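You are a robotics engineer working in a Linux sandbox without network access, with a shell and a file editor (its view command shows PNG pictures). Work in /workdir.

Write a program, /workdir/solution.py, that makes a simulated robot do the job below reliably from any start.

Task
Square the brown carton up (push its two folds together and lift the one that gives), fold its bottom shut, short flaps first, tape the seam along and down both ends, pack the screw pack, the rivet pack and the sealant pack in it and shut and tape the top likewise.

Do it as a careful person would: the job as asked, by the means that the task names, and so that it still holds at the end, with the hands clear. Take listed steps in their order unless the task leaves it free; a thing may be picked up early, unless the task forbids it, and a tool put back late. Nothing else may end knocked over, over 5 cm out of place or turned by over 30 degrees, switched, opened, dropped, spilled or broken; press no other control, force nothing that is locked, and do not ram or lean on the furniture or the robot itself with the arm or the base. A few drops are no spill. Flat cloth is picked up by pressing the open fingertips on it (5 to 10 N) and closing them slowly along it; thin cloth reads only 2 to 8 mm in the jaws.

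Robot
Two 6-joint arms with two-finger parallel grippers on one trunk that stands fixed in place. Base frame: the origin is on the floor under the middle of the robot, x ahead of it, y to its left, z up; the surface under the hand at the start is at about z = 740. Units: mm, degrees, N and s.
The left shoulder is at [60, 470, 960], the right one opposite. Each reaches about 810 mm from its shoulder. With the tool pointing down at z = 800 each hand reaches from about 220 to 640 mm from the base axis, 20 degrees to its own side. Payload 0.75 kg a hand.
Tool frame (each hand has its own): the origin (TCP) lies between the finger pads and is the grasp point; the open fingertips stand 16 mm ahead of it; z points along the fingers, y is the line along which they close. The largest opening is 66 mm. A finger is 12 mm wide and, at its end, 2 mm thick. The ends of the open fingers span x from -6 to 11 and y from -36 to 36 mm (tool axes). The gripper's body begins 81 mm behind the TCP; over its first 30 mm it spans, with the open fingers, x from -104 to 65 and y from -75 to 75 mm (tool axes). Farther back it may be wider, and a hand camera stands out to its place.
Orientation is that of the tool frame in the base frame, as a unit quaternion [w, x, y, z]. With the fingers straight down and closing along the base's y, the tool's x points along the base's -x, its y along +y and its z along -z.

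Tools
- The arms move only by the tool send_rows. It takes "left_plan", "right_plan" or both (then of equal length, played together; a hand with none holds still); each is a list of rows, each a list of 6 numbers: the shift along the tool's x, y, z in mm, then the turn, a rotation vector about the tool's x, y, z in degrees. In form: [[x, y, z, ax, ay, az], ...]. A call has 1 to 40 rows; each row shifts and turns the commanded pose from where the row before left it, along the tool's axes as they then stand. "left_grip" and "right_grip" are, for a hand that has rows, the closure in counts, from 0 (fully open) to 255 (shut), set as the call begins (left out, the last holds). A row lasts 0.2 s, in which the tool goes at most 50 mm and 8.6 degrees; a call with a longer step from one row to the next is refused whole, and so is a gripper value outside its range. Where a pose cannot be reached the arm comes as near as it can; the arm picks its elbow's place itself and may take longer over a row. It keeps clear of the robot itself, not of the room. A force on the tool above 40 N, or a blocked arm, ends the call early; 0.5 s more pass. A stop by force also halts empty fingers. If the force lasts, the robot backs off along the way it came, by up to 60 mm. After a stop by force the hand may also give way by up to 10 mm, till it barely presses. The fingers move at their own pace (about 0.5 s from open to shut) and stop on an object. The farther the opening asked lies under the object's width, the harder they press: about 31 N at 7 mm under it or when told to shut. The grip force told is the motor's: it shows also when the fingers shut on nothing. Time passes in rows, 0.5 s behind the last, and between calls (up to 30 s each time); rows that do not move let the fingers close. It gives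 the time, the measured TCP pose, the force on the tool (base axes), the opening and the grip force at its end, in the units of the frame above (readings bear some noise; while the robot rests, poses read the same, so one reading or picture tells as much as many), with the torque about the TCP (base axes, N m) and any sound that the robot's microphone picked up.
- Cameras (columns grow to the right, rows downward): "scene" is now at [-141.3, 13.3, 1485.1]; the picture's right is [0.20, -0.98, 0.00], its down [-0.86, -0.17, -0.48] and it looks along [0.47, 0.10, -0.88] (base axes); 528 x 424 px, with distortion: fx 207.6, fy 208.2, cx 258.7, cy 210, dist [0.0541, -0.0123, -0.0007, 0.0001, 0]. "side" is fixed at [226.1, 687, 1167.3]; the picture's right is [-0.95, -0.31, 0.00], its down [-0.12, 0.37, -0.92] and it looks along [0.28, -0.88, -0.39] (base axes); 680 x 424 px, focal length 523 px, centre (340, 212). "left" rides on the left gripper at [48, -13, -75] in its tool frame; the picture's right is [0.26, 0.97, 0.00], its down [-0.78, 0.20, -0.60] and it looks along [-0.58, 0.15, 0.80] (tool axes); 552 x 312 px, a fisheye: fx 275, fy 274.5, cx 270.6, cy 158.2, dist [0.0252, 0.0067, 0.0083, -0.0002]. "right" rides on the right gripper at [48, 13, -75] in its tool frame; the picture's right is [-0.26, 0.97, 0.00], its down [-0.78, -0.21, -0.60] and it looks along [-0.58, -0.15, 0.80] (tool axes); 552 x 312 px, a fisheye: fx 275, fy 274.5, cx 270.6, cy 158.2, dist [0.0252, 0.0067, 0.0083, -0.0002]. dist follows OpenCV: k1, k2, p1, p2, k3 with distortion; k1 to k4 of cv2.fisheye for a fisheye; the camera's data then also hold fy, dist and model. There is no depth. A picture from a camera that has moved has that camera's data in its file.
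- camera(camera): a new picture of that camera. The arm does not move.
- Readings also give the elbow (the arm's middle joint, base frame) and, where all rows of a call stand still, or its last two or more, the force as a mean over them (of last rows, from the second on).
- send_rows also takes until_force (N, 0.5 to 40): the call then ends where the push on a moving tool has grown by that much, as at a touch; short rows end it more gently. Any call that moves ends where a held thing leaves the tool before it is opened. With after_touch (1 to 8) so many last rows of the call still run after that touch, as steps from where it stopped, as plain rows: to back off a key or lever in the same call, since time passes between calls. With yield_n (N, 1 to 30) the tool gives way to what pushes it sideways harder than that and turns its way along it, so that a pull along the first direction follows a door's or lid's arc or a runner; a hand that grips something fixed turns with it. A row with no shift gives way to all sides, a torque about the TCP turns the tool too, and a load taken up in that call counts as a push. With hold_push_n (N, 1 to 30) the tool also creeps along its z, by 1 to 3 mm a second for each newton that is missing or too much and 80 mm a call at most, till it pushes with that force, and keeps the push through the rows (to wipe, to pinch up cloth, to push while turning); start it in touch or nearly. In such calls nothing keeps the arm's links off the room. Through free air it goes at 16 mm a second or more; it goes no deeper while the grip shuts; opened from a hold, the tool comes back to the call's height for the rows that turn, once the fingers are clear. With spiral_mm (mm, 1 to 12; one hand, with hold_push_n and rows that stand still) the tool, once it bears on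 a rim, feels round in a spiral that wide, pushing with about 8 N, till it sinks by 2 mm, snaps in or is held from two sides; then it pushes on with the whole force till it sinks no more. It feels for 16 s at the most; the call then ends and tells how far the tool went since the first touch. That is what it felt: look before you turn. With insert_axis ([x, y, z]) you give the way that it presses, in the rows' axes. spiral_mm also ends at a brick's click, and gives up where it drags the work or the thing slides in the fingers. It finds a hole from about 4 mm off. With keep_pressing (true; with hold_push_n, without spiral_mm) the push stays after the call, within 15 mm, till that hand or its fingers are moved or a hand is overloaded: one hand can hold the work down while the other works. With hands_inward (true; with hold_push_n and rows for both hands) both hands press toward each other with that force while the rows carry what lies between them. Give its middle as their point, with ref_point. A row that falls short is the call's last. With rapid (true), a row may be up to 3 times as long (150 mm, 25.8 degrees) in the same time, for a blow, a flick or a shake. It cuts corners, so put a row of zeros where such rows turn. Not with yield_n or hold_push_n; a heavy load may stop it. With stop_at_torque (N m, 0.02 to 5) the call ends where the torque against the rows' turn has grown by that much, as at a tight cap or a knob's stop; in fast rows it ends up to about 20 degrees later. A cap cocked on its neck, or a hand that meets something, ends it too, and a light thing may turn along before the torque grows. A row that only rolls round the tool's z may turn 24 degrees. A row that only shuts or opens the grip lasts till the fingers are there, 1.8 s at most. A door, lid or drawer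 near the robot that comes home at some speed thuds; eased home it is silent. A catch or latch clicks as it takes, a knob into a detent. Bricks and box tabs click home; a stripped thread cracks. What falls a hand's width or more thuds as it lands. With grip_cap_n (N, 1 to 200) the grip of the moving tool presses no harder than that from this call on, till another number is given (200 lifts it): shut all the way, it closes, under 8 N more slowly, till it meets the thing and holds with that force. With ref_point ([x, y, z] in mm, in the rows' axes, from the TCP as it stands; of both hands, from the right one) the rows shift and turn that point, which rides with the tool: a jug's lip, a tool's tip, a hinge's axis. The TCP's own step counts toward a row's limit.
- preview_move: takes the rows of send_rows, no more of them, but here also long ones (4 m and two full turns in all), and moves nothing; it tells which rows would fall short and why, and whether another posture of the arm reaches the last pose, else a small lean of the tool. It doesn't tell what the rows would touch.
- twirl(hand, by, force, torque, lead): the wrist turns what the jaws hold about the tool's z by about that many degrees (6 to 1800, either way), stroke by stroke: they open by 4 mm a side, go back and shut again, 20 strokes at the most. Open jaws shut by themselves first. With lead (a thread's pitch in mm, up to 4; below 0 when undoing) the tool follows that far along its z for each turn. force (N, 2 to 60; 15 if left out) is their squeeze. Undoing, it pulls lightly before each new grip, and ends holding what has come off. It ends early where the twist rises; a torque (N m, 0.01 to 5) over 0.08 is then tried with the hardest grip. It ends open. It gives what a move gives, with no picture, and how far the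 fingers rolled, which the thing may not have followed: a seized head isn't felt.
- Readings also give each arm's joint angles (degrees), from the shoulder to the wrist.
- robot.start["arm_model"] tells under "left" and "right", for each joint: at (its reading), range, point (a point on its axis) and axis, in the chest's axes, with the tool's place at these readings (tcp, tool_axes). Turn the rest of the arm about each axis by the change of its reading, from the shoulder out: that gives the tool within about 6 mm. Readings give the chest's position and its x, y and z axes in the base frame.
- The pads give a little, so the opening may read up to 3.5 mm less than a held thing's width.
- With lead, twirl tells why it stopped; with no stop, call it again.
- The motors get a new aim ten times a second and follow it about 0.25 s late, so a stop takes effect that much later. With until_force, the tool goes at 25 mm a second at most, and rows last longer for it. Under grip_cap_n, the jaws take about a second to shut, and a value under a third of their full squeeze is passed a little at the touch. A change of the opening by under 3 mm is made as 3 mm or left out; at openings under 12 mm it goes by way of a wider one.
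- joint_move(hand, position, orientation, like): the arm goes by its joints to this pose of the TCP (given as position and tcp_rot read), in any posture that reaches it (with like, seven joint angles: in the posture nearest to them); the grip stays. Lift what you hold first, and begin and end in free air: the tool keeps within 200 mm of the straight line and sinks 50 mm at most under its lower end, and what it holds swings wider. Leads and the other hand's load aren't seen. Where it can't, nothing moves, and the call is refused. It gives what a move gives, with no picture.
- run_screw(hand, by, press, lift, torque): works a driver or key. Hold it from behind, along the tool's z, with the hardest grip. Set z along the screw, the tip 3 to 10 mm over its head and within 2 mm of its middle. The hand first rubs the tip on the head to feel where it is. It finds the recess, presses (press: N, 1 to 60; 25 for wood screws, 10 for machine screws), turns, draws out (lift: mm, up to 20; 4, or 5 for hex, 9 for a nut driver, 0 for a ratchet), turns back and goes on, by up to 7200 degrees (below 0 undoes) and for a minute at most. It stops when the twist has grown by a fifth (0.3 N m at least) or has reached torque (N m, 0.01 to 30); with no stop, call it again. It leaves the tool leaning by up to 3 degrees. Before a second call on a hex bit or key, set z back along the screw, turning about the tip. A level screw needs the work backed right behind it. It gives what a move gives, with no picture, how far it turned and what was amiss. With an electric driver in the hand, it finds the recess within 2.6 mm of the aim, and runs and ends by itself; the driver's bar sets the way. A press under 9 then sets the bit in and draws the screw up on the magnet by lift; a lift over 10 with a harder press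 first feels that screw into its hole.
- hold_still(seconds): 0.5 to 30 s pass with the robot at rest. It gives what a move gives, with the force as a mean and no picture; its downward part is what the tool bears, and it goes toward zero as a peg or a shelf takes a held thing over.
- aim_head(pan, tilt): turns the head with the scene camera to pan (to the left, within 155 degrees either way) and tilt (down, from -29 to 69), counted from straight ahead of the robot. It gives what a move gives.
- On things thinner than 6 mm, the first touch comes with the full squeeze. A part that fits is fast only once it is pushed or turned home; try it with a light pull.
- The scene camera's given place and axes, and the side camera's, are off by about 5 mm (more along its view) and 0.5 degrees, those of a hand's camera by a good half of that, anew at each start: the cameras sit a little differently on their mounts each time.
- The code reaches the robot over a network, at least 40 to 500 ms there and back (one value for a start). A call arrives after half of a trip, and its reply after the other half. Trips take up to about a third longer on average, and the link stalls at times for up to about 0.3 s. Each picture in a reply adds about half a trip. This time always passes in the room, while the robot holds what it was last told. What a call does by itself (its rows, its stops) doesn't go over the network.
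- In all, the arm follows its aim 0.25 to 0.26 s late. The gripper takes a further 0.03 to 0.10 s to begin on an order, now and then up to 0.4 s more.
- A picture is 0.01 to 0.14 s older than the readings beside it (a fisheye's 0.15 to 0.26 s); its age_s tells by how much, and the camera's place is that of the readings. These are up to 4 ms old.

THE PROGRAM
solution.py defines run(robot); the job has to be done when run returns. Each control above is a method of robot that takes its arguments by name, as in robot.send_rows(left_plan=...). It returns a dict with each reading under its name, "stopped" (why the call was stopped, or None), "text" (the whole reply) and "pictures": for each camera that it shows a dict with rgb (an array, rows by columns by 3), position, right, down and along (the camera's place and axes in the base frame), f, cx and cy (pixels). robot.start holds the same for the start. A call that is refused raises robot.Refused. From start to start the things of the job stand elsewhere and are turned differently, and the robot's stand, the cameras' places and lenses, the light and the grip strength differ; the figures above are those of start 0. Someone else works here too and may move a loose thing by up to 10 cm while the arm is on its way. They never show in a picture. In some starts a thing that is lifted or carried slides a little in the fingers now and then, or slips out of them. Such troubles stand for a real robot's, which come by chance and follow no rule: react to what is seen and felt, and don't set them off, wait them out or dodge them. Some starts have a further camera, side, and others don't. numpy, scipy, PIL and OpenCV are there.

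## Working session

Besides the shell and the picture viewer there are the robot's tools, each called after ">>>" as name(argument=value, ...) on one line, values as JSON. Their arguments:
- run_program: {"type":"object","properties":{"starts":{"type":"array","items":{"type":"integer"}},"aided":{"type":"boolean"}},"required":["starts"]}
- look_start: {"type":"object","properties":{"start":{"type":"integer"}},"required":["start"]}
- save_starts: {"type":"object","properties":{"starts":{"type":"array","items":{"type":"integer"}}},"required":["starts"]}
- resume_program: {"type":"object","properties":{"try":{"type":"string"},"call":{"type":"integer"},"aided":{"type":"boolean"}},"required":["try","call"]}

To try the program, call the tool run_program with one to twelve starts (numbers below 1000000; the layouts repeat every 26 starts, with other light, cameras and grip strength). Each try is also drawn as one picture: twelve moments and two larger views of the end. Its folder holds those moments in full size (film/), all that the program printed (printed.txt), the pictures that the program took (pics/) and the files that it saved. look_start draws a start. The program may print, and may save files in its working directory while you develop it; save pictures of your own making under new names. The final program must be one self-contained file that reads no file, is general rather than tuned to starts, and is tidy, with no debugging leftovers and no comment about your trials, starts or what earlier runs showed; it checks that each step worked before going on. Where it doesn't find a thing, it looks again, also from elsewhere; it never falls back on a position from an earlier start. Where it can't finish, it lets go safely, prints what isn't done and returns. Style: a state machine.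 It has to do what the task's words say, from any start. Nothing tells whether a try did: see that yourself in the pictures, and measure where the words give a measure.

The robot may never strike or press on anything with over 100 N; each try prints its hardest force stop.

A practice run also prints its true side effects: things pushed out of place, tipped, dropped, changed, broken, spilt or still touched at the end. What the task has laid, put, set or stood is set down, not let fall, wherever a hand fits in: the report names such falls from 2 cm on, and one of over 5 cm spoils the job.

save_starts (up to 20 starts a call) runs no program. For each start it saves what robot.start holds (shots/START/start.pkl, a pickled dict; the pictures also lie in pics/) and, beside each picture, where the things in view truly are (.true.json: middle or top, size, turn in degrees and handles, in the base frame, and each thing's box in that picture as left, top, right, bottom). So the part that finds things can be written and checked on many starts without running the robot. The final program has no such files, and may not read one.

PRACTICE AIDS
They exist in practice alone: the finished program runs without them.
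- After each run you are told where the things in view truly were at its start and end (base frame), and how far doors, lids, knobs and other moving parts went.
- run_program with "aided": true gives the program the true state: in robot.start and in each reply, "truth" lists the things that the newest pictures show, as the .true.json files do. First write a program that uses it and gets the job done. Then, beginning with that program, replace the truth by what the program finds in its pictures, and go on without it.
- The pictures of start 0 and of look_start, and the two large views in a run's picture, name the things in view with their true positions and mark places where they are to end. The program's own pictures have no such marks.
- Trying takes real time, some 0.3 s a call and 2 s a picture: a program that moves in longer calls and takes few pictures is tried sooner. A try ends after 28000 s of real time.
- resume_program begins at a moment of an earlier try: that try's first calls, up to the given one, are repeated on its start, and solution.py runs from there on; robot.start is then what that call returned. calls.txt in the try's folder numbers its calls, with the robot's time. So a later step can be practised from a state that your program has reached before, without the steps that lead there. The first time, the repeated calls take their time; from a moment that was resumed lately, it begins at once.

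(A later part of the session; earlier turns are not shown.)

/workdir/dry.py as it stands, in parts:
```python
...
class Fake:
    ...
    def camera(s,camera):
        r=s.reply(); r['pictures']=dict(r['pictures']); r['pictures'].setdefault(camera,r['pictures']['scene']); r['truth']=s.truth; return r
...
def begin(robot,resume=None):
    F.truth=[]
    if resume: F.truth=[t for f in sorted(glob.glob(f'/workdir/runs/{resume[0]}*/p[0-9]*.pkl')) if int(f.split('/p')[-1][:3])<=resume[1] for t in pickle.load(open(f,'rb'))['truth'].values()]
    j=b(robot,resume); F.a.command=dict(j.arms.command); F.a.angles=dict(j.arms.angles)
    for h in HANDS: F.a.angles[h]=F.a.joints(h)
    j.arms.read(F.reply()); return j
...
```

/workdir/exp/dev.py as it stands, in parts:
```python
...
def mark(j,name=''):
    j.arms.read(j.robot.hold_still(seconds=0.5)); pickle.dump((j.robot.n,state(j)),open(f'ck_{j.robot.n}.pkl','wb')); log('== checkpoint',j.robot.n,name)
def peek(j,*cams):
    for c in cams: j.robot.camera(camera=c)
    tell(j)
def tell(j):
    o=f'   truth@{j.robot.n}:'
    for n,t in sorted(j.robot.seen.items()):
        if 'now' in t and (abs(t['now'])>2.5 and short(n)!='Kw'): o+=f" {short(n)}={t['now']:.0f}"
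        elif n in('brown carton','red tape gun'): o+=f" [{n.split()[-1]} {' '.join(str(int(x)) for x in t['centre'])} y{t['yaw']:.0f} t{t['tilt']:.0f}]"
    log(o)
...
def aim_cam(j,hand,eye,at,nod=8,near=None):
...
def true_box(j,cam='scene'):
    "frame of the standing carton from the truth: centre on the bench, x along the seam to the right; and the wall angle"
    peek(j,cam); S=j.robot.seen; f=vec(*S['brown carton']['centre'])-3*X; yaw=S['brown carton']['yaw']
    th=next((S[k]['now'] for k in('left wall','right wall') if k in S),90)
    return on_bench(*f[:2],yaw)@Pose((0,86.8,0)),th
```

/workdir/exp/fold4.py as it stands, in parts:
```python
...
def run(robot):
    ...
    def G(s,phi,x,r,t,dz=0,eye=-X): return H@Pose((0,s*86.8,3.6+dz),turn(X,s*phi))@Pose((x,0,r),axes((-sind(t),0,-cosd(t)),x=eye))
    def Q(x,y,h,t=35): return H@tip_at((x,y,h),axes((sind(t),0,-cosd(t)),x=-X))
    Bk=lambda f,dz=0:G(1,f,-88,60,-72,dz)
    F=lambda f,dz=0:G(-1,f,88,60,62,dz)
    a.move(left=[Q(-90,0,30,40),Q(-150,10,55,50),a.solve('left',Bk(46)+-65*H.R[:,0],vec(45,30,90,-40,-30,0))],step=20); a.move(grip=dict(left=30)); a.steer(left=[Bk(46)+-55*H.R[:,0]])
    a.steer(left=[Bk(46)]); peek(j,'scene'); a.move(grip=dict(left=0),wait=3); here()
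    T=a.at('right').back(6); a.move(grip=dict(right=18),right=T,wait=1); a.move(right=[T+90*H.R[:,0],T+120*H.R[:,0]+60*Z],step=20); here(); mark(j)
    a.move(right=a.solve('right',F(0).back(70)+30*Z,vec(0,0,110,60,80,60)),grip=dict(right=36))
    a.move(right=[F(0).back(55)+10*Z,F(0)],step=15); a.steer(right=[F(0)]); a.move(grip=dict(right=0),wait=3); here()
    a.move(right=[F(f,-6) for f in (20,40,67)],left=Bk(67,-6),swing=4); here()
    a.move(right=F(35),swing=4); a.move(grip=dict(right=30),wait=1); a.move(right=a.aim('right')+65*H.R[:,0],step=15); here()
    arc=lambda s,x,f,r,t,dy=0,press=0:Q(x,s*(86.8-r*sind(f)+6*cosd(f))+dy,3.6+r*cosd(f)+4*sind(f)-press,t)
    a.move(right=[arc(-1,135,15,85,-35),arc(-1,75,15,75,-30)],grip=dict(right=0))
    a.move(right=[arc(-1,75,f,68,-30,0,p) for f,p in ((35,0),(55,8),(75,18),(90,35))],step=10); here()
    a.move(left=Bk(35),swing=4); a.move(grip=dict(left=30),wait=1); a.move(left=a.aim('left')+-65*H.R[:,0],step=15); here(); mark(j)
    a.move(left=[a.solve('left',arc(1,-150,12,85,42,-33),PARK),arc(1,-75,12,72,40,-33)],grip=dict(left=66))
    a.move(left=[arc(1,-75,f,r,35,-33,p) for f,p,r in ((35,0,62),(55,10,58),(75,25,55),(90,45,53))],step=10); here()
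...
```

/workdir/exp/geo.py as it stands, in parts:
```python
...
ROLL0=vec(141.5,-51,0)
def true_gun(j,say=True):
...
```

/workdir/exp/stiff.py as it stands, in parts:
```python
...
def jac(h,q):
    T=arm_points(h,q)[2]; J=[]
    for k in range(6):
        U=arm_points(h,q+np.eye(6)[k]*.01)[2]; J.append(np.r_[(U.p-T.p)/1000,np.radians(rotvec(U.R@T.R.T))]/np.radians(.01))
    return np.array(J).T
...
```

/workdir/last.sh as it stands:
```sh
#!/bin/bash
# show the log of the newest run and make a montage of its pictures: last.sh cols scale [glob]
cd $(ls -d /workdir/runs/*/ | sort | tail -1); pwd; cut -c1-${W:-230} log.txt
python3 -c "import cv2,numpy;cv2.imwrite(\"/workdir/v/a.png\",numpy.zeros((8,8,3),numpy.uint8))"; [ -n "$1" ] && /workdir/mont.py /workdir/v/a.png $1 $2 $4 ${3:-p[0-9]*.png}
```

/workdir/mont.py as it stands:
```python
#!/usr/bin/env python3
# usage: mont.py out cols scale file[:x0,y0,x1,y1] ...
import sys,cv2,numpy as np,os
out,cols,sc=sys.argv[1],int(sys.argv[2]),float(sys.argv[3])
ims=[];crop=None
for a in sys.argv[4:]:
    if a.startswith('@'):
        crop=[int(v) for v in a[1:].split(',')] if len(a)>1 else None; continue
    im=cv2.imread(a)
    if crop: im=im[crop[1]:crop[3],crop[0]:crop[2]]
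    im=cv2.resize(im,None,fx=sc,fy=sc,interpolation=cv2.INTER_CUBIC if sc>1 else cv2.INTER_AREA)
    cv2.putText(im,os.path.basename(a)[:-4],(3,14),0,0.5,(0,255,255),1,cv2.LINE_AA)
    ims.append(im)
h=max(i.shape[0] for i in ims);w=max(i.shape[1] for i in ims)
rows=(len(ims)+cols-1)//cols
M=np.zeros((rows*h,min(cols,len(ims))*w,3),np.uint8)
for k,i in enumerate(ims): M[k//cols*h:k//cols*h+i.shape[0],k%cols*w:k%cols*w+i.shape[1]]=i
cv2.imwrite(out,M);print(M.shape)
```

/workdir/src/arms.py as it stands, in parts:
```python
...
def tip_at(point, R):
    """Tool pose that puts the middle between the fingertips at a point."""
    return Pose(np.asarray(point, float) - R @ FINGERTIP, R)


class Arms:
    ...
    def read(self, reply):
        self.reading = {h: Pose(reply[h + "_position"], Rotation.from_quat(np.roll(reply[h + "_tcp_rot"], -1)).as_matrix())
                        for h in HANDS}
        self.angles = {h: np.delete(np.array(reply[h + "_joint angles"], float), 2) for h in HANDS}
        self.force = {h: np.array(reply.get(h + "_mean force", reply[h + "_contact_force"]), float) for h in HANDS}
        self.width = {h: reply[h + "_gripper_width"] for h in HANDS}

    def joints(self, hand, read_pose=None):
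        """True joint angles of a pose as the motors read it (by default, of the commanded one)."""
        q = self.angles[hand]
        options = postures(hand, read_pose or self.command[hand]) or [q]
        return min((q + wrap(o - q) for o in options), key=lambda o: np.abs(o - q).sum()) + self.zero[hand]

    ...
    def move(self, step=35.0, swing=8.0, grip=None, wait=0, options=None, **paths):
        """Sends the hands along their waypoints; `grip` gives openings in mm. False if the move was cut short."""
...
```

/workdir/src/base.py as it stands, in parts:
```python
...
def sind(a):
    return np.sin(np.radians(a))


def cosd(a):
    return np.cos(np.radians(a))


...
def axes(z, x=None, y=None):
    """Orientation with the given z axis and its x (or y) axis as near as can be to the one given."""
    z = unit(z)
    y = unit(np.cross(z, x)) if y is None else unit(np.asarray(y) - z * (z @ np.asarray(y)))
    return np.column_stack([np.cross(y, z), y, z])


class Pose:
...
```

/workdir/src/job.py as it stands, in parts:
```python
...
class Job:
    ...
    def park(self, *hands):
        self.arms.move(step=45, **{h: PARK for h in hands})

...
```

```bash
cd /workdir && cat > solution.py <<'EOF'
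import sys; sys.path.insert(0,'/workdir/exp')
from geo import *
def run(robot):
    j=begin(robot,('037',240)); a=j.arms
    al=40; grasp=Pose((-70,-17.6,-7),axes((sind(al),0,-cosd(al)),x=-X))
    H=j.H=j.box+188.6*Z; d=-H.R[:,0]
    def gun(x,z,lean):
        R=axes(np.cross(Z,d),x=-cosd(lean)*Z-sind(lean)*d); return Pose(H@(x,0,z+15)-R@ROLL0,R)@grasp
    def go(*pts,step=8):
        a.move(right=[gun(*p) for p in pts],step=step,swing=4); j.robot.camera(camera='side'); true_gun(j)
    go((150,-50,5))
    for x in (125,105,85,60): go((x,-50,0))
    go((85,-15,0))
    go((100,20,0),(85,15,0),(65,0,0))
    go((0,0,5)); tell(j)
    mark(j)
    a.move(left=a.at('left')+60*Z); j.park('left'); peek(j,'scene')
    go((-110,0,40)); tell(j)
    mark(j)
EOF
./dry.py -v 2>&1 | tail -20
```

```text
t12 r [ 477 -231 1153] [ 35 -5 91 162 -47 25] |J5|>45
t15 r [ 451 -153 1155] [ 49 3 82 148 -57 38] |J5|>48
t16 l [425 -53 967] [ 51 37 61 19 49 -29] |J5|>44
t20 l [ 375 465 1175] [ -1 -16 86 4 93 -2] |J5|>52
Traceback (most recent call last):
  File "/workdir/./dry.py", line 37, in <module>
    runpy.run_path('/workdir/solution.py')['run'](F); print('dry ok, time',round(F.t))
    ~~~~~~~~~~~~~~~~~~~~~~~~~~~~~~~~~~~~~~~~~~~~~^^^
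  File "/workdir/solution.py", line 18, in run
    go((-110,0,40)); tell(j)
    ~~^^^^^^^^^^^^^
  File "/workdir/solution.py", line 10, in go
    a.move(right=[gun(*p) for p in pts],step=step,swing=4); j.robot.camera(camera='side'); true_gun(j)
    ~~~~~~^^^^^^^^^^^^^^^^^^^^^^^^^^^^^^^^^^^^^^^^^^^^^^^^
  File "/workdir/src/arms.py", line 94, in move
    rows = {h: r + r[-1:] * wait for h, r in self.trace(paths, step, swing).items()}
                                             ~~~~~~~~~~^^^^^^^^^^^^^^^^^^^^
  File "/workdir/src/arms.py", line 71, in trace
    raise Trouble(f"the {h} hand cannot get to {goal.p.round()}")
dev.Trouble: the right hand cannot get to [ 379.   74. 1127.]
```

```bash
cd /workdir && python3 - <<'EOF'
s=open('solution.py').read()
s=s[:s.index("    a.move(left=a.at('left')+60*Z)")]+'''    def Q(x,y,h,t=35): return H@tip_at((x,y,h),axes((sind(t),0,-cosd(t)),x=-X))
    a.move(left=[Q(-80,0,30),Q(-160,0,25,50),Q(-150,0,-50,60),Q(-120,0,-50,60)],step=15); peek(j,'side')
    a.move(left=Q(40,0,-50,66),right=gun(80,8,10),step=8); peek(j,'side'); true_gun(j)
    a.move(left=[Q(-60,0,-20,60),PARK]); j.box=true_box(j)[0]; peek(j,'side')
    mark(j)
    H=j.H=j.box+188.6*Z; d=-H.R[:,0]
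    if a.robot.r.__class__.__name__=='Fake': H=H+-150*d
    go((-105,0,40)); tell(j)
    go((-135,5,50),(-140,-15,52)); tell(j)
    go((-125,-55,52)); tell(j)
    mark(j)
    for L in (38,25,10): go((-120,-60,L)); tell(j)
    go((-190,-40,10)); peek(j,'scene')
    a.move(left=aim_cam(j,'left',H@(-330,60,20),H@(-120,0,-30)),grip=dict(left=66)); peek(j,'left')
'''
open('solution.py','w').write(s)
EOF
./dry.py -v 2>&1 | tail -14
```

```text
t12 r [ 477 -231 1153] [ 35 -5 91 162 -47 25] |J5|>45
t15 r [ 451 -153 1155] [ 49 3 82 148 -57 38] |J5|>48
t19 l [414 1 890] [ 47 30 102 117 21 -129] |J5|>19
t24 l [ 467 -153 893] [ 53 57 53 76 15 -81] |J5|>15 r [ 470 -211 1163] [ 42 -2 86 150 -55 29] |J5|>55
t30 l [ 375 465 1175] [ -1 -16 86 4 93 -2] |J5|>15
t34 r [ 427 -78 1125] [ 65 23 65 122 -80 34] |J5|>56
t38 r [ 405 -10 1083] [ 72 40 47 114 -89 28] |J5|>81
t39 r [ 410 -25 1043] [ 71 37 60 114 -85 37] |J5|>85
t42 r [ 424 -70 1069] [ 66 24 73 120 -74 44] |J5|>74
t44 r [ 438 -112 1087] [ 59 13 83 128 -64 47] |J5|>64
t46 r [ 455 -164 1096] [ 49 3 93 140 -49 45] |J5|>49
t48 r [ 433 -98 1115] [ 57 11 79 139 -60 48] |J5|>50
t54 l [473 -25 931] [ 35 60 66 117 77 -1] |J5|>77
dry ok, time 54
```

>>> resume_program(try="037_start75", call=240, aided=true)

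```text
start 75: the program crashed; ended at 383 s after 25 calls; force stops 2, the hardest at 42 N; side effects: parcel gun is still touched; picture: runs/038_start75/film.png
truly, at the start (base frame, mm): brown carton middle [426.0, -145.0, 742.0], turned -90.0 degrees; screw pack middle [327.0, 110.0, 760.0], turned -103.0 degrees; brown carton inside top [382.0, -145.0, 828.0], turned -90.0 degrees; rivet pack middle [467.0, 156.0, 758.0], turned -95.0 degrees; sealant pack middle [556.0, 111.0, 757.0], turned -10.0 degrees; brown carton left wall middle [426.0, -110.0, 749.0], turned to 2.0 degrees (shut 90.0, open 0.0); brown carton left bottom flap middle [336.0, -110.0, 749.0], turned to 0.0 degrees (shut 90.0, open 0.0); brown carton front bottom flap middle [333.0, -145.0, 742.0], turned to 0.0 degrees (shut 90.0, open 0.0); brown carton back wall middle [427.0, -315.0, 752.0], turned to 178.0 degrees (shut 90.0, open 0.0); brown carton back bottom flap middle [334.0, -315.0, 752.0], turned to 0.0 degrees (shut 90.0, open 0.0); brown carton left top flap middle [516.0, -109.0, 749.0], turned to 0.0 degrees (shut 90.0, open 0.0); brown carton front top flap middle [520.0, -144.0, 742.0], turned to 0.0 degrees (shut 90.0, open 0.0); brown carton right bottom flap middle [338.0, -350.0, 745.0], turned to -0.0 degrees (shut 90.0, open 0.0); brown carton right wall middle [428.0, -350.0, 745.0], turned to 2.0 degrees (shut 90.0, open 0.0); brown carton back top flap middle [521.0, -314.0, 752.0], turned to 0.0 degrees (shut 90.0, open 0.0); brown carton right top flap middle [517.0, -349.0, 745.0], turned to -0.0 degrees (shut 90.0, open 0.0)
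truly, at the end (base frame, mm): brown carton middle [339.0, -133.0, 876.0], turned -84.0 degrees; screw pack middle [319.0, 133.0, 760.0], turned -83.0 degrees; brown carton inside top [426.0, -124.0, 921.0], turned -84.0 degrees; rivet pack middle [467.0, 156.0, 758.0], turned -95.0 degrees; sealant pack middle [556.0, 111.0, 757.0], turned -10.0 degrees; red tape gun middle [492.0, -268.0, 1052.0], turned -53.0 degrees; brown carton right bottom flap middle [432.0, -200.0, 923.0], turned to 89.7 degrees (shut 90.0, open 0.0); brown carton back bottom flap middle [468.0, -114.0, 928.0], turned to 88.7 degrees (shut 90.0, open 0.0); brown carton front bottom flap middle [382.0, -128.0, 927.0], turned to 89.7 degrees (shut 90.0, open 0.0); brown carton right wall middle [438.0, -243.0, 876.0], turned to 91.7 degrees (shut 90.0, open 0.0); brown carton back wall middle [511.0, -110.0, 876.0], turned to 88.3 degrees (shut 90.0, open 0.0); brown carton left bottom flap middle [419.0, -43.0, 923.0], turned to 89.7 degrees (shut 90.0, open 0.0); brown carton right top flap middle [437.0, -243.0, 787.0], turned to 0.1 degrees (shut 90.0, open 0.0); brown carton left wall middle [413.0, 0.0, 876.0], turned to 91.7 degrees (shut 90.0, open 0.0); brown carton front top flap middle [340.0, -133.0, 783.0], turned to 1.3 degrees (shut 90.0, open 0.0); brown carton left top flap middle [413.0, -1.0, 787.0], turned to 0.8 degrees (shut 90.0, open 0.0)
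truly, parts that move: brown carton left wall turns from 90 (shut) to 0 (open) degrees: 2 at the start, 2 to 92.1 on the way, 91.7 at the end; brown carton left bottom flap turns from 90 (shut) to 0 (open) degrees: 0 at the start, 0 to 90.1 on the way, 89.7 at the end; brown carton front bottom flap turns from 90 (shut) to 0 (open) degrees: 0 at the start, 0 to 90.3 on the way, 89.7 at the end; brown carton back wall turns from 90 (shut) to 0 (open) degrees: 178 at the start, 87.9 to 178 on the way, 88.3 at the end; brown carton back bottom flap turns from 90 (shut) to 0 (open) degrees: 0 at the start, 0 to 88.7 on the way, 88.7 at the end; brown carton left top flap turns from 90 (shut) to 0 (open) degrees: 0 at the start, 0 to 0.8 on the way, 0.8 at the end; brown carton front top flap turns from 90 (shut) to 0 (open) degrees: 0 at the start, -1.2 to 3.2 on the way, 1.3 at the end; brown carton right bottom flap turns from 90 (shut) to 0 (open) degrees: -0 at the start, -0 to 90 on the way, 89.7 at the end
Traceback (most recent call last):
  File "solution.py", line 24, in run
    go((-105,0,40)); tell(j)
    ~~^^^^^^^^^^^^^
  File "solution.py", line 10, in go
    a.move(right=[gun(*p) for p in pts],step=step,swing=4); j.robot.camera(camera='side'); true_gun(j)
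    ~~~~~~^^^^^^^^^^^^^^^^^^^^^^^^^^^^^^^^^^^^^^^^^^^^^^^^
  File "/workdir/src/arms.py", line 94, in move
    rows = {h: r + r[-1:] * wait for h, r in self.trace(paths, step, swing).items()}
                                             ~~~~~~~~~~^^^^^^^^^^^^^^^^^^^^
  File "/workdir/src/arms.py", line 71, in trace
    raise Trouble(f"the {h} hand cannot get to {goal.p.round()}")
dev.Trouble: the right hand cannot get to [ 407.   91. 1127.]
```

```bash
cd /workdir && ./last.sh 6 1.0 "p*_side.png" @200,20,520,340
```

```text
/workdir/runs/038_start75
#241 t349 R[496 -293 1082] e[-2 -1 -25] a3 F[-1 -1 -7] w22.0
      gun al,z,x [47.  7.  0.] tcp [-73. -18. -12.] roller [133.  11. -62.] lean 1 axis [-4. -4.]
#243 t350 R[496 -290 1081] e[-1 -4 -24] a4 F[-1 -1 -5] w21.7
      gun al,z,x [48.  1. -1.] tcp [-74. -17. -13.] roller [132.  11. -65.] lean 1 axis [-1. -5.]
#245 t352 R[491 -277 1085] e[1 -10 -20] a3 F[-3 -6 -7] w21.7
      gun al,z,x [48. -4. -1.] tcp [-75. -16. -13.] roller [132.  10. -63.] lean 5 axis [ 2. -5.]
#247 t353 R[487 -265 1086] e[3 -16 -19] a3 F[-2 -7 -6] w22.0
      gun al,z,x [47. -7. -3.] tcp [-76. -16. -13.] roller [134.  10. -63.] lean 9 axis [ 3. -5.]
#249 t355 R[486 -249 1087] e[10 -24 -18] a4 F[-1 -10 -7] w23.6
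      gun al,z,x [ 45. -11.  -2.] tcp [-76. -17. -14.] roller [133.   3. -62.] lean 12 axis [ 5. -2.]
#251 t357 R[488 -254 1108] e[4 -5 -32] a4 F[1 -1 -8] w23.6 heard: rip
      gun al,z,x [ 45. -12.  -1.] tcp [-76. -17. -14.] roller [134.  -4. -40.] lean 11 axis [7. 0.]
#253 t360 R[488 -249 1143] e[10 -20 -12] a4 F[3 -5 -0] w23.6 heard: rip
      gun al,z,x [ 44. -12.  -0.] tcp [-77. -17. -14.] roller [133.   2.  -7.] lean 12 axis [ 7. -1.]
#255 t363 R[472 -179 1145] e[20 -29 -12] a6 F[1 -12 -3] w31.2 heard: rip
      gun al,z,x [ 40. -22.  -1.] tcp [-81. -19. -16.] roller [126.  -3.   7.] lean 28 axis [10.  5.]
   truth@256: Kbf=87 [carton 360 -165 876 y-73 t90] fbf=90 ftf=3 lbf=90 lw=91 [gun 482 -236 1084 y-72 t85] rbf=90 rw=91
== checkpoint 257 
#258 t369 L[407 6 954] e[7 19 65] a7 F[1 -3 4] w65.7 stopped in row 19 (left hand): passed its limit at 42 N (the readings are from after the stop)
   truth@259: Kbf=87 Ktf=8 [carton 320 -31 877 y-76 t90] fbf=90 lbf=90 lw=90 [gun 454 -178 1059 y-42 t93] rbf=90 rw=90
#260 t375 L[480 -147 963] e[30 18 75] a7 F[1 -2 2] w65.7 R[488 -234 1137] e[17 -25 -29] a7 F[0 -4 -3] w22.8 heard: rip, rip stopped in row 24 (left hand): passed its limit at 40 N (the readings are from after the stop)
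   truth@261: Kbf=87 Ktf=5 [carton 388 -186 876 y-76 t90] fbf=90 lbf=90 lw=92 [gun 492 -288 1065 y-74 t86] rbf=90 rw=92
      gun al,z,x [ 43. -13.   1.] tcp [-87. -17. -17.] roller [167.  -9. -13.] lean 24 axis [6. 4.]
#262 t381 L[375 474 1171] e[1 4 -3] a1 F[5 0 4] w65.7 heard: snap
   truth@263: Kbf=89 [carton 339 -133 876 y-84 t90] fbf=90 lbf=90 lw=92 [gun 492 -268 1053 y-53 t94] rbf=90 rw=92
   truth@264: Kbf=89 [carton 339 -133 876 y-84 t90] fbf=90 lbf=90 lw=92 [gun 492 -268 1052 y-53 t94] rbf=90 rw=92
== checkpoint 265 
(640, 1920, 3)
```

View /workdir/v/a.png

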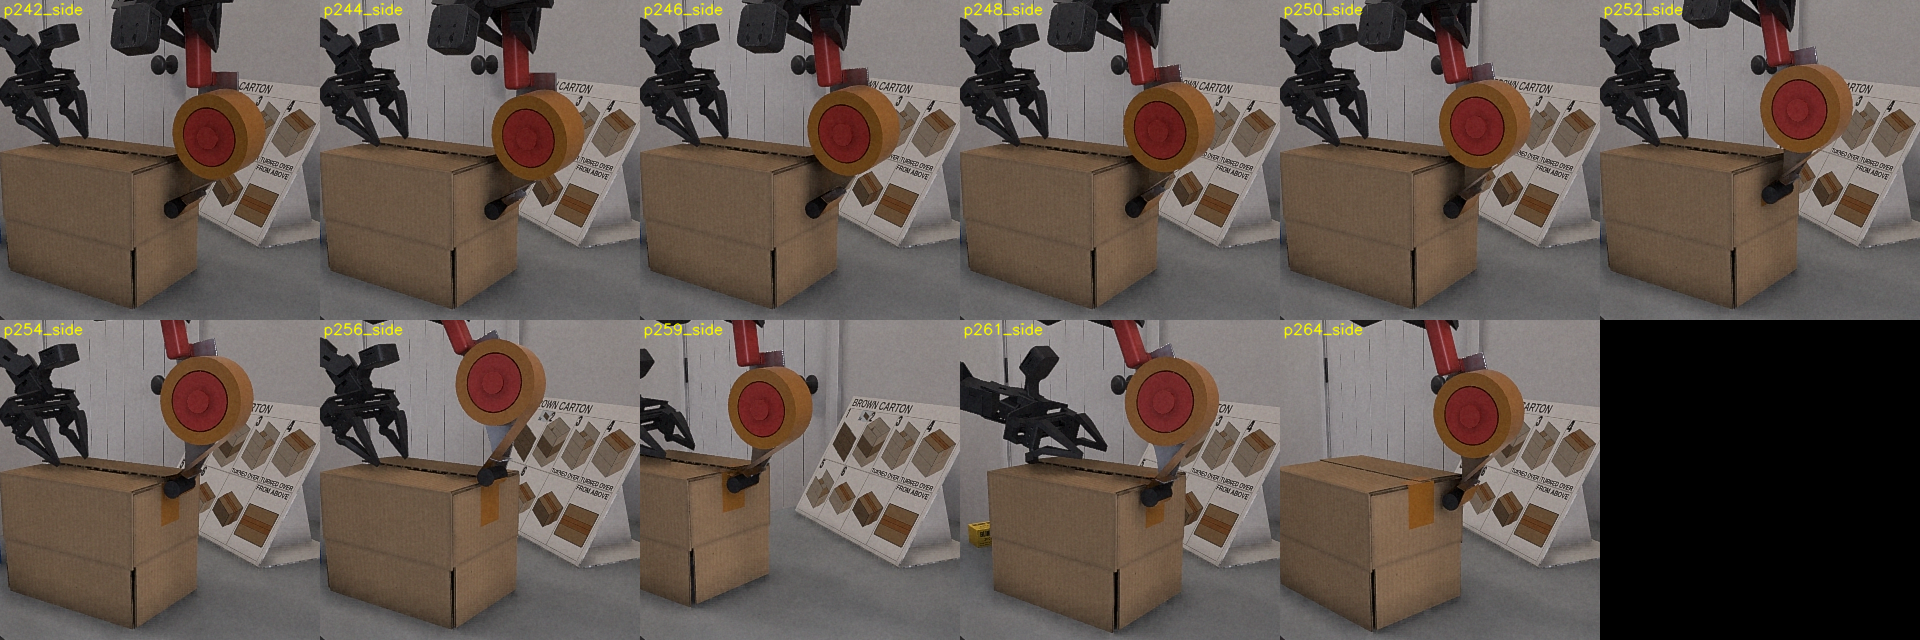

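```bash
cd /workdir && R=runs/038_start75; ./mont.py v/a.png 5 3.4 @310,130,420,245 $R/p242_side.png $R/p244_side.png $R/p246_side.png $R/p248_side.png $R/p250_side.png $R/p252_side.png $R/p254_side.png $R/p256_side.png $R/p261_side.png $R/p264_side.png
```

```text
(782, 1870, 3)
```

View /workdir/v/a.png

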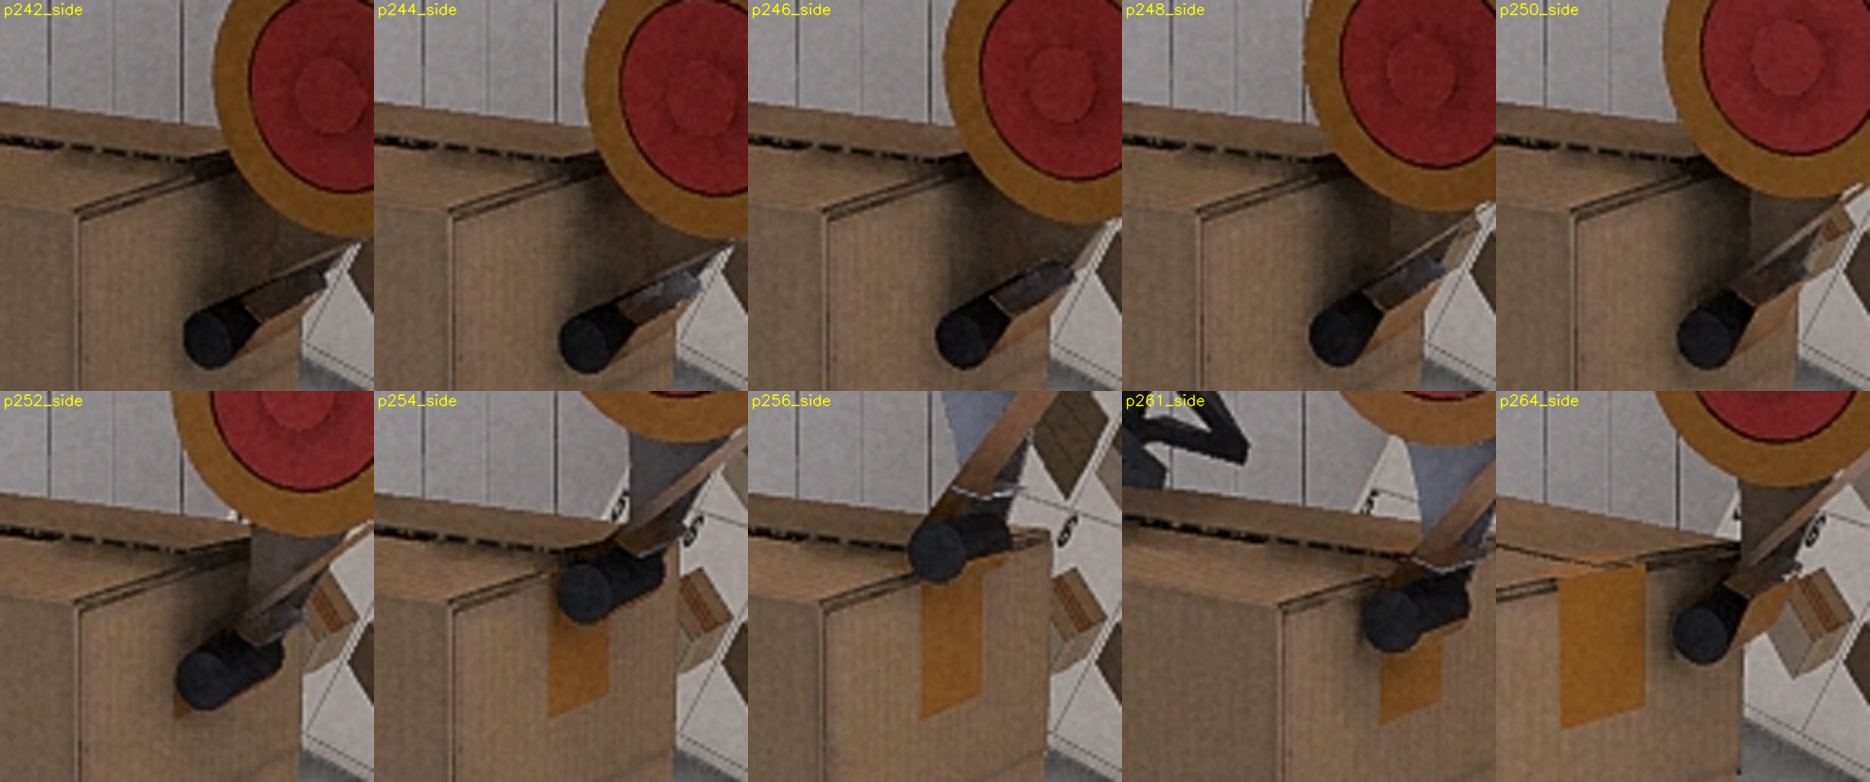

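```bash
cd /workdir
cat exp/stiff.py; python3 - <<'EOF'
import sys; sys.path.insert(0,'/workdir/exp')
from geo import *
np.set_printoptions(precision=1)
for h in HANDS:
  n=0
  for f in sorted(glob.glob('/workdir/runs/03[0-7]*/joints.txt')):
    L=[json.loads(l) for l in open(f)]; L=[l for l in L if l[0]==h]
    for a,b in zip(L,L[1:]):
        d=vec(*b[2])-vec(*a[3]); e=vec(*b[3])-vec(*b[2])
        if np.abs(d).max()>12 and np.abs(e).max()<2.5 and n<16: print(h[0],b[1],d.round(),e); n+=1
EOF
```

```text
import sys; sys.path.insert(0,'/workdir/exp')
from dev import *
def jac(h,q):
    T=arm_points(h,q)[2]; J=[]
    for k in range(6):
        U=arm_points(h,q+np.eye(6)[k]*.01)[2]; J.append(np.r_[(U.p-T.p)/1000,np.radians(rotvec(U.R@T.R.T))]/np.radians(.01))
    return np.array(J).T
if __name__=='__main__':
    D=[json.loads(l) for f in glob.glob('/workdir/runs/*/joints.txt') for l in open(f)]
    E=np.array([np.array(d[3])-d[2] for d in D]); T=np.array([jac(d[0],np.array(d[3])-d[4]).T@np.r_[d[5],d[6]] for d in D])
    np.set_printoptions(precision=2)
    for k in range(6):
        c=np.polyfit(E[:,k],T[:,k],1); print(k+1,'Nm/deg',c,'Nm/rad',round(c[0]*57.3),'res',np.std(np.polyval(c,E[:,k])-T[:,k]).round(2),np.sort(E[:,k])[::max(1,len(E)//16)])
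l 109 [ -7. -16.  23.  18. -15. -18.] [ 0.3  1.1 -0.5 -0.7  0.3  0.7]
l 121 [ -4. -15.  20.  13. -16. -12.] [ 0.4  1.1 -0.4 -0.9  0.3  0.7]
l 133 [ -2. -12.  18.  10. -15.  -8.] [ 0.2  1.2 -0.5 -0.4  0.4  0.3]
l 135 [ -5. -12.   9.   8.  -1.  -8.] [ 0.3  1.3 -0.7 -0.3  0.4  0. ]
l 160 [-5.  5. -3.  4. 13. 11.] [ 0.  -1.2 -0.6  0.1 -0.1 -1.2]
l 125 [-14.   2.   6.  22.  -4. -30.] [-0.4 -0.8  0.4  0.7 -0.3 -0.8]
l 163 [ -2.  27. -42. -61.  25.  58.] [-0.4 -0.4 -1.4 -0.3  0.7  0.2]
l 182 [ -5.   2. -14.  -1.  14.   1.] [-0.3  0.4 -1.5 -0.1  0.4  0.4]
l 188 [  2.  -1.  16.   3. -14.  -4.] [-0.9  0.3 -0.7 -0.4  0.3  0.3]
l 186 [  5.   8. -15.  -1.   6.   5.] [-0.3 -0.7  0.6 -0.3  0.1  0. ]
l 199 [  2.   2.   7.  22. -10. -41.] [ 0.  -0.5 -0.7 -0.1  0.2  0.6]
l 210 [-4. -8. 15. -2. -7. -1.] [ 0.2  1.3 -0.4 -0.4 -0.4  0.2]
l 213 [  4.   9. -56.  53.  97.   7.] [ 0.1 -0.6  2.   0.3 -0.9 -1. ]
r 144 [ -8. -14.  11.  26. -11.  -9.] [-0.2  1.2 -0.4 -0.1  0.3  0.1]
r 146 [-28. -21.  33.  18.   9. -29.] [-0.2  0.9 -0.5  0.1  0.5  0.3]
r 147 [  4.   1.  11.   1. -12.  -7.] [-0.6 -0.7 -0.1  0.2  0.6 -0. ]
r 161 [-11.  -7. -12.  11.  21.  -3.] [-0.4  0.7  0.6  0.1  0.4 -0.7]
r 163 [  9.  20. -34. -15.   7.  15.] [-0.6 -0.4  0.8  1.   0.  -0.6]
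r 165 [ 14.  14.  -4.  -1. -13.  10.] [ 0.1 -0.9 -0.5  0.1  0.4  0.2]
r 167 [ -0.  -2. -13.  -2.  15.   5.] [-0.2  1.2  0.4  0.2  0.2 -0.2]
r 169 [-13.  -7.  27.   4. -17. -20.] [-0.2 -0.8 -0.5  0.3  0.5  0. ]
r 171 [  0.  -4. -11.  -2.  15.   6.] [-0.2  0.8  0.8  0.3 -0.3 -0.3]
r 173 [ 13.  12.  -4.  -1. -14.   9.] [-0.3 -0.4 -1.2  0.5  0.9 -0. ]
r 175 [  0.  -3. -12.  -2.  15.   5.] [-0.4  1.4 -0.3  0.2  0.7 -0.3]
r 177 [-13.  -7.  28.   4. -17. -20.] [-0.1 -0.5 -0.8  0.4  0.9 -0.1]
r 179 [  0.  -4. -11.  -2.  14.   6.] [-0.2  1.1  0.4  0.4  0.4 -0.7]
r 144 [ -8. -14.  11.  26. -11.  -9.] [-0.1  1.2 -0.7 -0.3  0.6  0.5]
r 145 [-28. -20.  32.  18.   9. -29.] [-0.3  0.7 -0.1  0.3  0.3  0.2]
r 162 [ 14.  15. -35. -10.  13. 114.] [-0.2 -0.4 -0.9 -0.2  0.6  0.4]
```

```bash
cd /workdir && python3 - <<'EOF'
import sys; sys.path.insert(0,'/workdir/exp')
from stiff import *
np.set_printoptions(precision=2)
D=[json.loads(l) for f in glob.glob('/workdir/runs/*/joints.txt') for l in open(f) if not('036' in f and json.loads(l)[1]>215)]
for h in HANDS:
    DD=[d for d in D if d[0]==h]
    E=np.array([np.array(d[3])-d[2] for d in DD]); T=np.array([jac(d[0],np.array(d[3])-d[4]).T@np.r_[d[5],d[6]] for d in DD])
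    im=np.full((300,1800,3),255,np.uint8)
    for k in range(6):
        r=least_squares(lambda c:c[0]*E[:,k]+c[1]-T[:,k],[1,0],loss='cauchy',f_scale=.1); print(h,k+1,(r.x[0]*57.3).round(),r.x[1].round(2),np.median(np.abs(r.fun)).round(2),len(E),np.percentile(E[:,k],[2,98]))
        for e,t in zip(E[:,k],T[:,k]): cv2.circle(im,(int(300*k+150+e*22),int(150-t*(12 if k<3 else 45))),1,(0,0,0),-1)
        cv2.line(im,(300*k+150,0),(300*k+150,300),(0,0,255))
    cv2.line(im,(0,150),(1800,150),(0,0,255)); cv2.imwrite(f'/tmp/{h}.png',im)
cv2.imwrite('v/a.png',np.vstack([cv2.imread(f'/tmp/{h}.png') for h in HANDS]))
EOF
```

```text
left 1 32.0 0.23 0.57 143 [-2.84  1.02]
left 2 29.0 -0.33 0.86 143 [-2.81  2.04]
left 3 131.0 0.11 0.73 143 [-3.04  1.16]
left 4 6.0 0.02 0.25 143 [-1.02  1.37]
left 5 -41.0 0.26 1.11 143 [-0.91  3.82]
left 6 3.0 -0.0 0.04 143 [-2.29  0.8 ]
right 1 49.0 0.15 0.37 188 [-2.97  0.99]
right 2 94.0 0.03 0.82 188 [-2.57  1.6 ]
right 3 128.0 -0.48 0.58 188 [-1.76  1.69]
right 4 1.0 0.01 0.28 188 [-0.96  3.31]
right 5 13.0 -0.15 0.47 188 [-0.93  1.07]
right 6 6.0 0.01 0.05 188 [-2.33  1.16]
```

View /workdir/v/a.png

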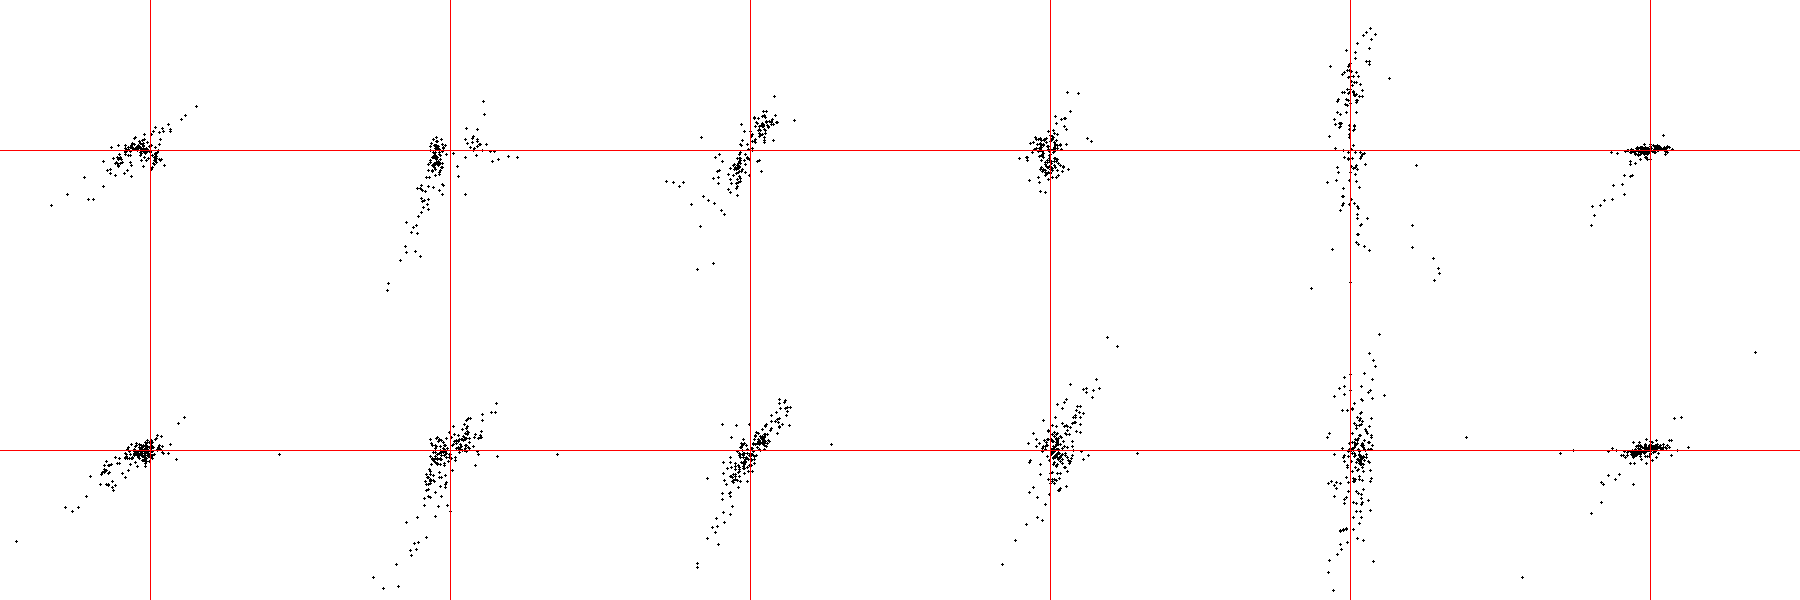

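```bash
cd /workdir && python3 - <<'EOF'
import sys; sys.path.insert(0,'/workdir/exp')
from stiff import *
np.set_printoptions(precision=1)
D=[(f[14:17],json.loads(l)) for f in sorted(glob.glob('/workdir/runs/*/joints.txt')) for l in open(f) if not('036' in f and json.loads(l)[1]>215)]
for r,d in D:
    e=vec(*d[3])-d[2]
    if np.abs(e).max()>2.6 or r=='038': print(r,d[0][0],d[1],'e',e,'tau',jac(d[0],np.array(d[3])-d[4]).T@np.r_[d[5],d[6]],'F',vec(*d[5]).round(),vec(*d[6]))
EOF
```

```text
024 l 76 e [-2.8 -1.   0.7  0.7 -0.4 -0.1] tau [-4.2 -3.   0.8  0.7 -1.2 -0.1] F [-4. 15.  7.] [ 0.2  0.  -0. ]
025 r 74 e [18.5 -7.8  3.7 18.9  0.7 -4.1] tau [-0.4 -0.3  0.5  0.3  0.4 -0.1] F [ 0. -2.  2.] [-0.1  0.1 -0. ]
027 r 116 e [ 0.1 -3.5 -1.1  2.2 -0.  -1.1] tau [  0.8 -10.6  -6.1   1.4  -0.   -0.2] F [-7. -3. 23.] [ 0.3 -0.5  0. ]
029 l 96 e [-3.  -0.4  0.  -0.5  0.3 -0.2] tau [-2.3 -0.8  1.6 -0.7  2.2 -0. ] F [-7. 14.  0.] [-0. -0.  0.]
029 l 98 e [-4.5 -0.7 -1.2 -0.5  0.2 -0.3] tau [-4.6 -3.1 -1.  -0.9  0.4 -0. ] F [ 0. 10.  4.] [-0.  -0.1  0.1]
029 l 102 e [-3.8 -1.3 -2.7 -0.4 -0.5  0.1] tau [-3.7 -8.8 -4.6 -0.1 -0.5 -0. ] F [ 0.  8. 13.] [-0.2 -0.2  0.1]
030 l 130 e [-1.3 -2.8 -1.3  0.3 -1.  -0.7] tau [ -1.  -11.1  -5.1   0.6  -0.7  -0.3] F [-7. 14. 14.] [-2.1 -1.   0. ]
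030 l 131 e [-1.5 -4.2 -2.4  0.8 -1.8 -0.4] tau [ -1.3 -17.3 -10.    1.3  -3.1  -0.2] F [-3.  9. 22.] [-2.8 -1.1  0.1]
032 l 186 e [ 0.5 -2.7 -2.2  0.7 -0.3 -1.7] tau [  1.8 -13.   -6.4   0.5   1.7  -1.1] F [-8.  7. 20.] [ 1.8 -2.5  0.2]
033 l 167 e [ 0.5 -1.7 -0.4  0.   0.2 -2.6] tau [ 0.9 -6.5 -2.6 -0.3  0.5 -1.2] F [-6.  6.  9.] [ 0.3 -1.6  0.8]
033 l 179 e [ 1.6 -2.8 -1.2  0.7  1.2 -2.6] tau [  2.9 -11.7  -5.4   0.7   2.6  -1.7] F [-10.   7.  16.] [-0.  -1.8  0.7]
033 r 179 e [-1.9 -2.4 -2.4  4.9  0.2  4.8] tau [-2.9 -9.5 -9.5  5.8  0.1  2.2] F [15.  5. 28.] [-1.2  2.7 -1.9]
033 r 181 e [-2.7 -1.1 -0.3  3.1  0.2  1.4] tau [-2.2 -4.  -1.9  2.3  0.6  0.7] F [-3. -4.  9.] [ 0.9  0.2 -1.1]
034 r 138 e [-3.8 -1.4 -1.5 -0.2  1.  -2.1] tau [-4.8 -7.7 -5.7 -1.2  0.  -0.8] F [10. -7. 18.] [-0.3  2.1  1.1]
034 r 139 e [-6.  -1.8 -1.7 -0.3  0.8 -1.9] tau [-7.6 -8.3 -6.5 -1.6 -0.1 -0.6] F [ 13. -12.  20.] [0.  2.9 1.2]
034 l 147 e [ 0.5  2.2 -3.8 -0.4  4.1  1. ] tau [-0.8 -0.8 -2.6  0.1 -2.8  0. ] F [ 10. -11.   2.] [0.1 0.  0. ]
034 l 148 e [ 0.6  1.9 -3.2 -0.4  3.8  0.8] tau [-1.3 -0.9 -3.   0.1 -2.9  0. ] F [ 11. -12.   2.] [ 0.   0.1 -0. ]
034 l 153 e [ 0.1  3.1 -3.5 -0.4  4.   0.8] tau [-1.5 -0.6 -2.7 -0.  -2.6  0.1] F [ 10. -10.   2.] [0.1 0.1 0. ]
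034 l 154 e [ 0.3  2.7 -3.  -0.6  3.8  0.9] tau [-0.7 -0.5 -2.7  0.1 -2.4  0. ] F [  9. -10.   1.] [0.1 0.  0.1]
034 l 155 e [ 0.2  2.  -1.6 -0.5  2.9  0.7] tau [-1.2 -0.1 -2.4 -0.  -2.2  0. ] F [ 9. -9.  0.] [0.1 0.  0. ]
034 l 156 e [ 0.1  1.5 -1.5 -0.4  2.9  0.6] tau [-1.6 -0.1 -1.8 -0.1 -1.7  0. ] F [ 8. -6.  0.] [0.1 0.1 0. ]
034 l 157 e [ 0.2  0.7 -1.6 -0.7  3.   0.8] tau [-0.6 -0.6 -0.6  0.  -0.3  0. ] F [ 2. -1.  1.] [-0.   0.1 -0. ]
035 r 196 e [-2.1 -3.  -1.6  4.1  1.3 -5.8] tau [ -1.3 -11.6  -6.9   3.9   2.6  -2.8] F [ 1. -3. 27.] [ 0.7 -3.  -0. ]
036 r 191 e [-0.   0.5  0.4  4.   0.3 -3.5] tau [-1.   0.9  0.5 -0.1  0.2 -0. ] F [ 1. -2. -2.] [ 0.  -0.1 -0. ]
036 r 206 e [-0.3 -4.7 -1.4  2.6  1.2 -0.2] tau [ -0.4 -14.8  -7.8   2.5   1.9  -0. ] F [-8. -7. 35.] [0.  0.2 0.2]
036 l 214 e [-1.2 -2.9 -1.7  0.9 -0.8 -1. ] tau [ -1.9 -15.4  -9.5   0.9  -2.2  -0. ] F [ 1.  4. 24.] [ 0.1  0.4 -0.3]
037 r 247 e [-3.5  0.6  1.2 -1.6 -1.  -2.2] tau [-5.2  0.8  3.2 -2.  -2.7 -1.2] F [  1. -13.  -4.] [-1.3 -0.8  0.2]
038 r 241 e [ 0.1  1.5  1.7 -0.2 -0.2  0.1] tau [-0.1  2.9  3.2  0.1 -1.  -0.1] F [-1. -1. -7.] [-0.  -0.1  0. ]
038 r 243 e [-0.1  1.5  1.3 -0.9 -0.7  0.3] tau [-0.5  2.5  2.6 -0.2 -1.  -0.2] F [-1. -1. -5.] [-0.3  0.  -0. ]
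038 r 245 e [-1.   0.9  1.6 -0.4 -0.3 -0.7] tau [-1.7  2.6  3.9 -0.5 -1.8 -0.3] F [-3. -6. -7.] [-0.3 -0.2  0.1]
038 r 247 e [-1.7  0.6  1.7 -0.5 -0.3 -1.4] tau [-2.6  2.2  3.6 -1.1 -1.8 -0.5] F [-2. -7. -6.] [-0.6 -0.4  0.1]
038 r 249 e [-2.9  0.8  1.3 -0.6 -0.6 -2.2] tau [-3.9  2.6  4.2 -1.5 -2.3 -0.7] F [ -1. -10.  -7.] [-0.8 -0.5  0. ]
038 r 251 e [-0.5  2.1  1.8 -0.9 -0.3  0.1] tau [-0.7  3.9  3.5 -0.3 -1.1 -0.2] F [ 1. -1. -8.] [-0.3 -0.2 -0. ]
038 r 253 e [-2.3  0.7  0.6 -1.1 -0.8 -1.6] tau [-2.8  0.4  0.6 -1.7 -0.7 -0.7] F [ 3. -5. -0.] [-0.9 -0.2 -0. ]
038 r 255 e [-3.3  0.7  1.  -2.2 -0.9 -2.7] tau [-4.8  0.9  2.9 -2.6 -2.5 -1.4] F [  1. -12.  -3.] [-1.6 -0.7  0.2]
038 l 262 e [-1.7  0.2  0.5  1.7 -0.3 -1.8] tau [ 0.2 -0.3 -1.8  0.3 -1.2 -0.1] F [ 5. -0.  4.] [-0.  -0.1 -0.1]
```

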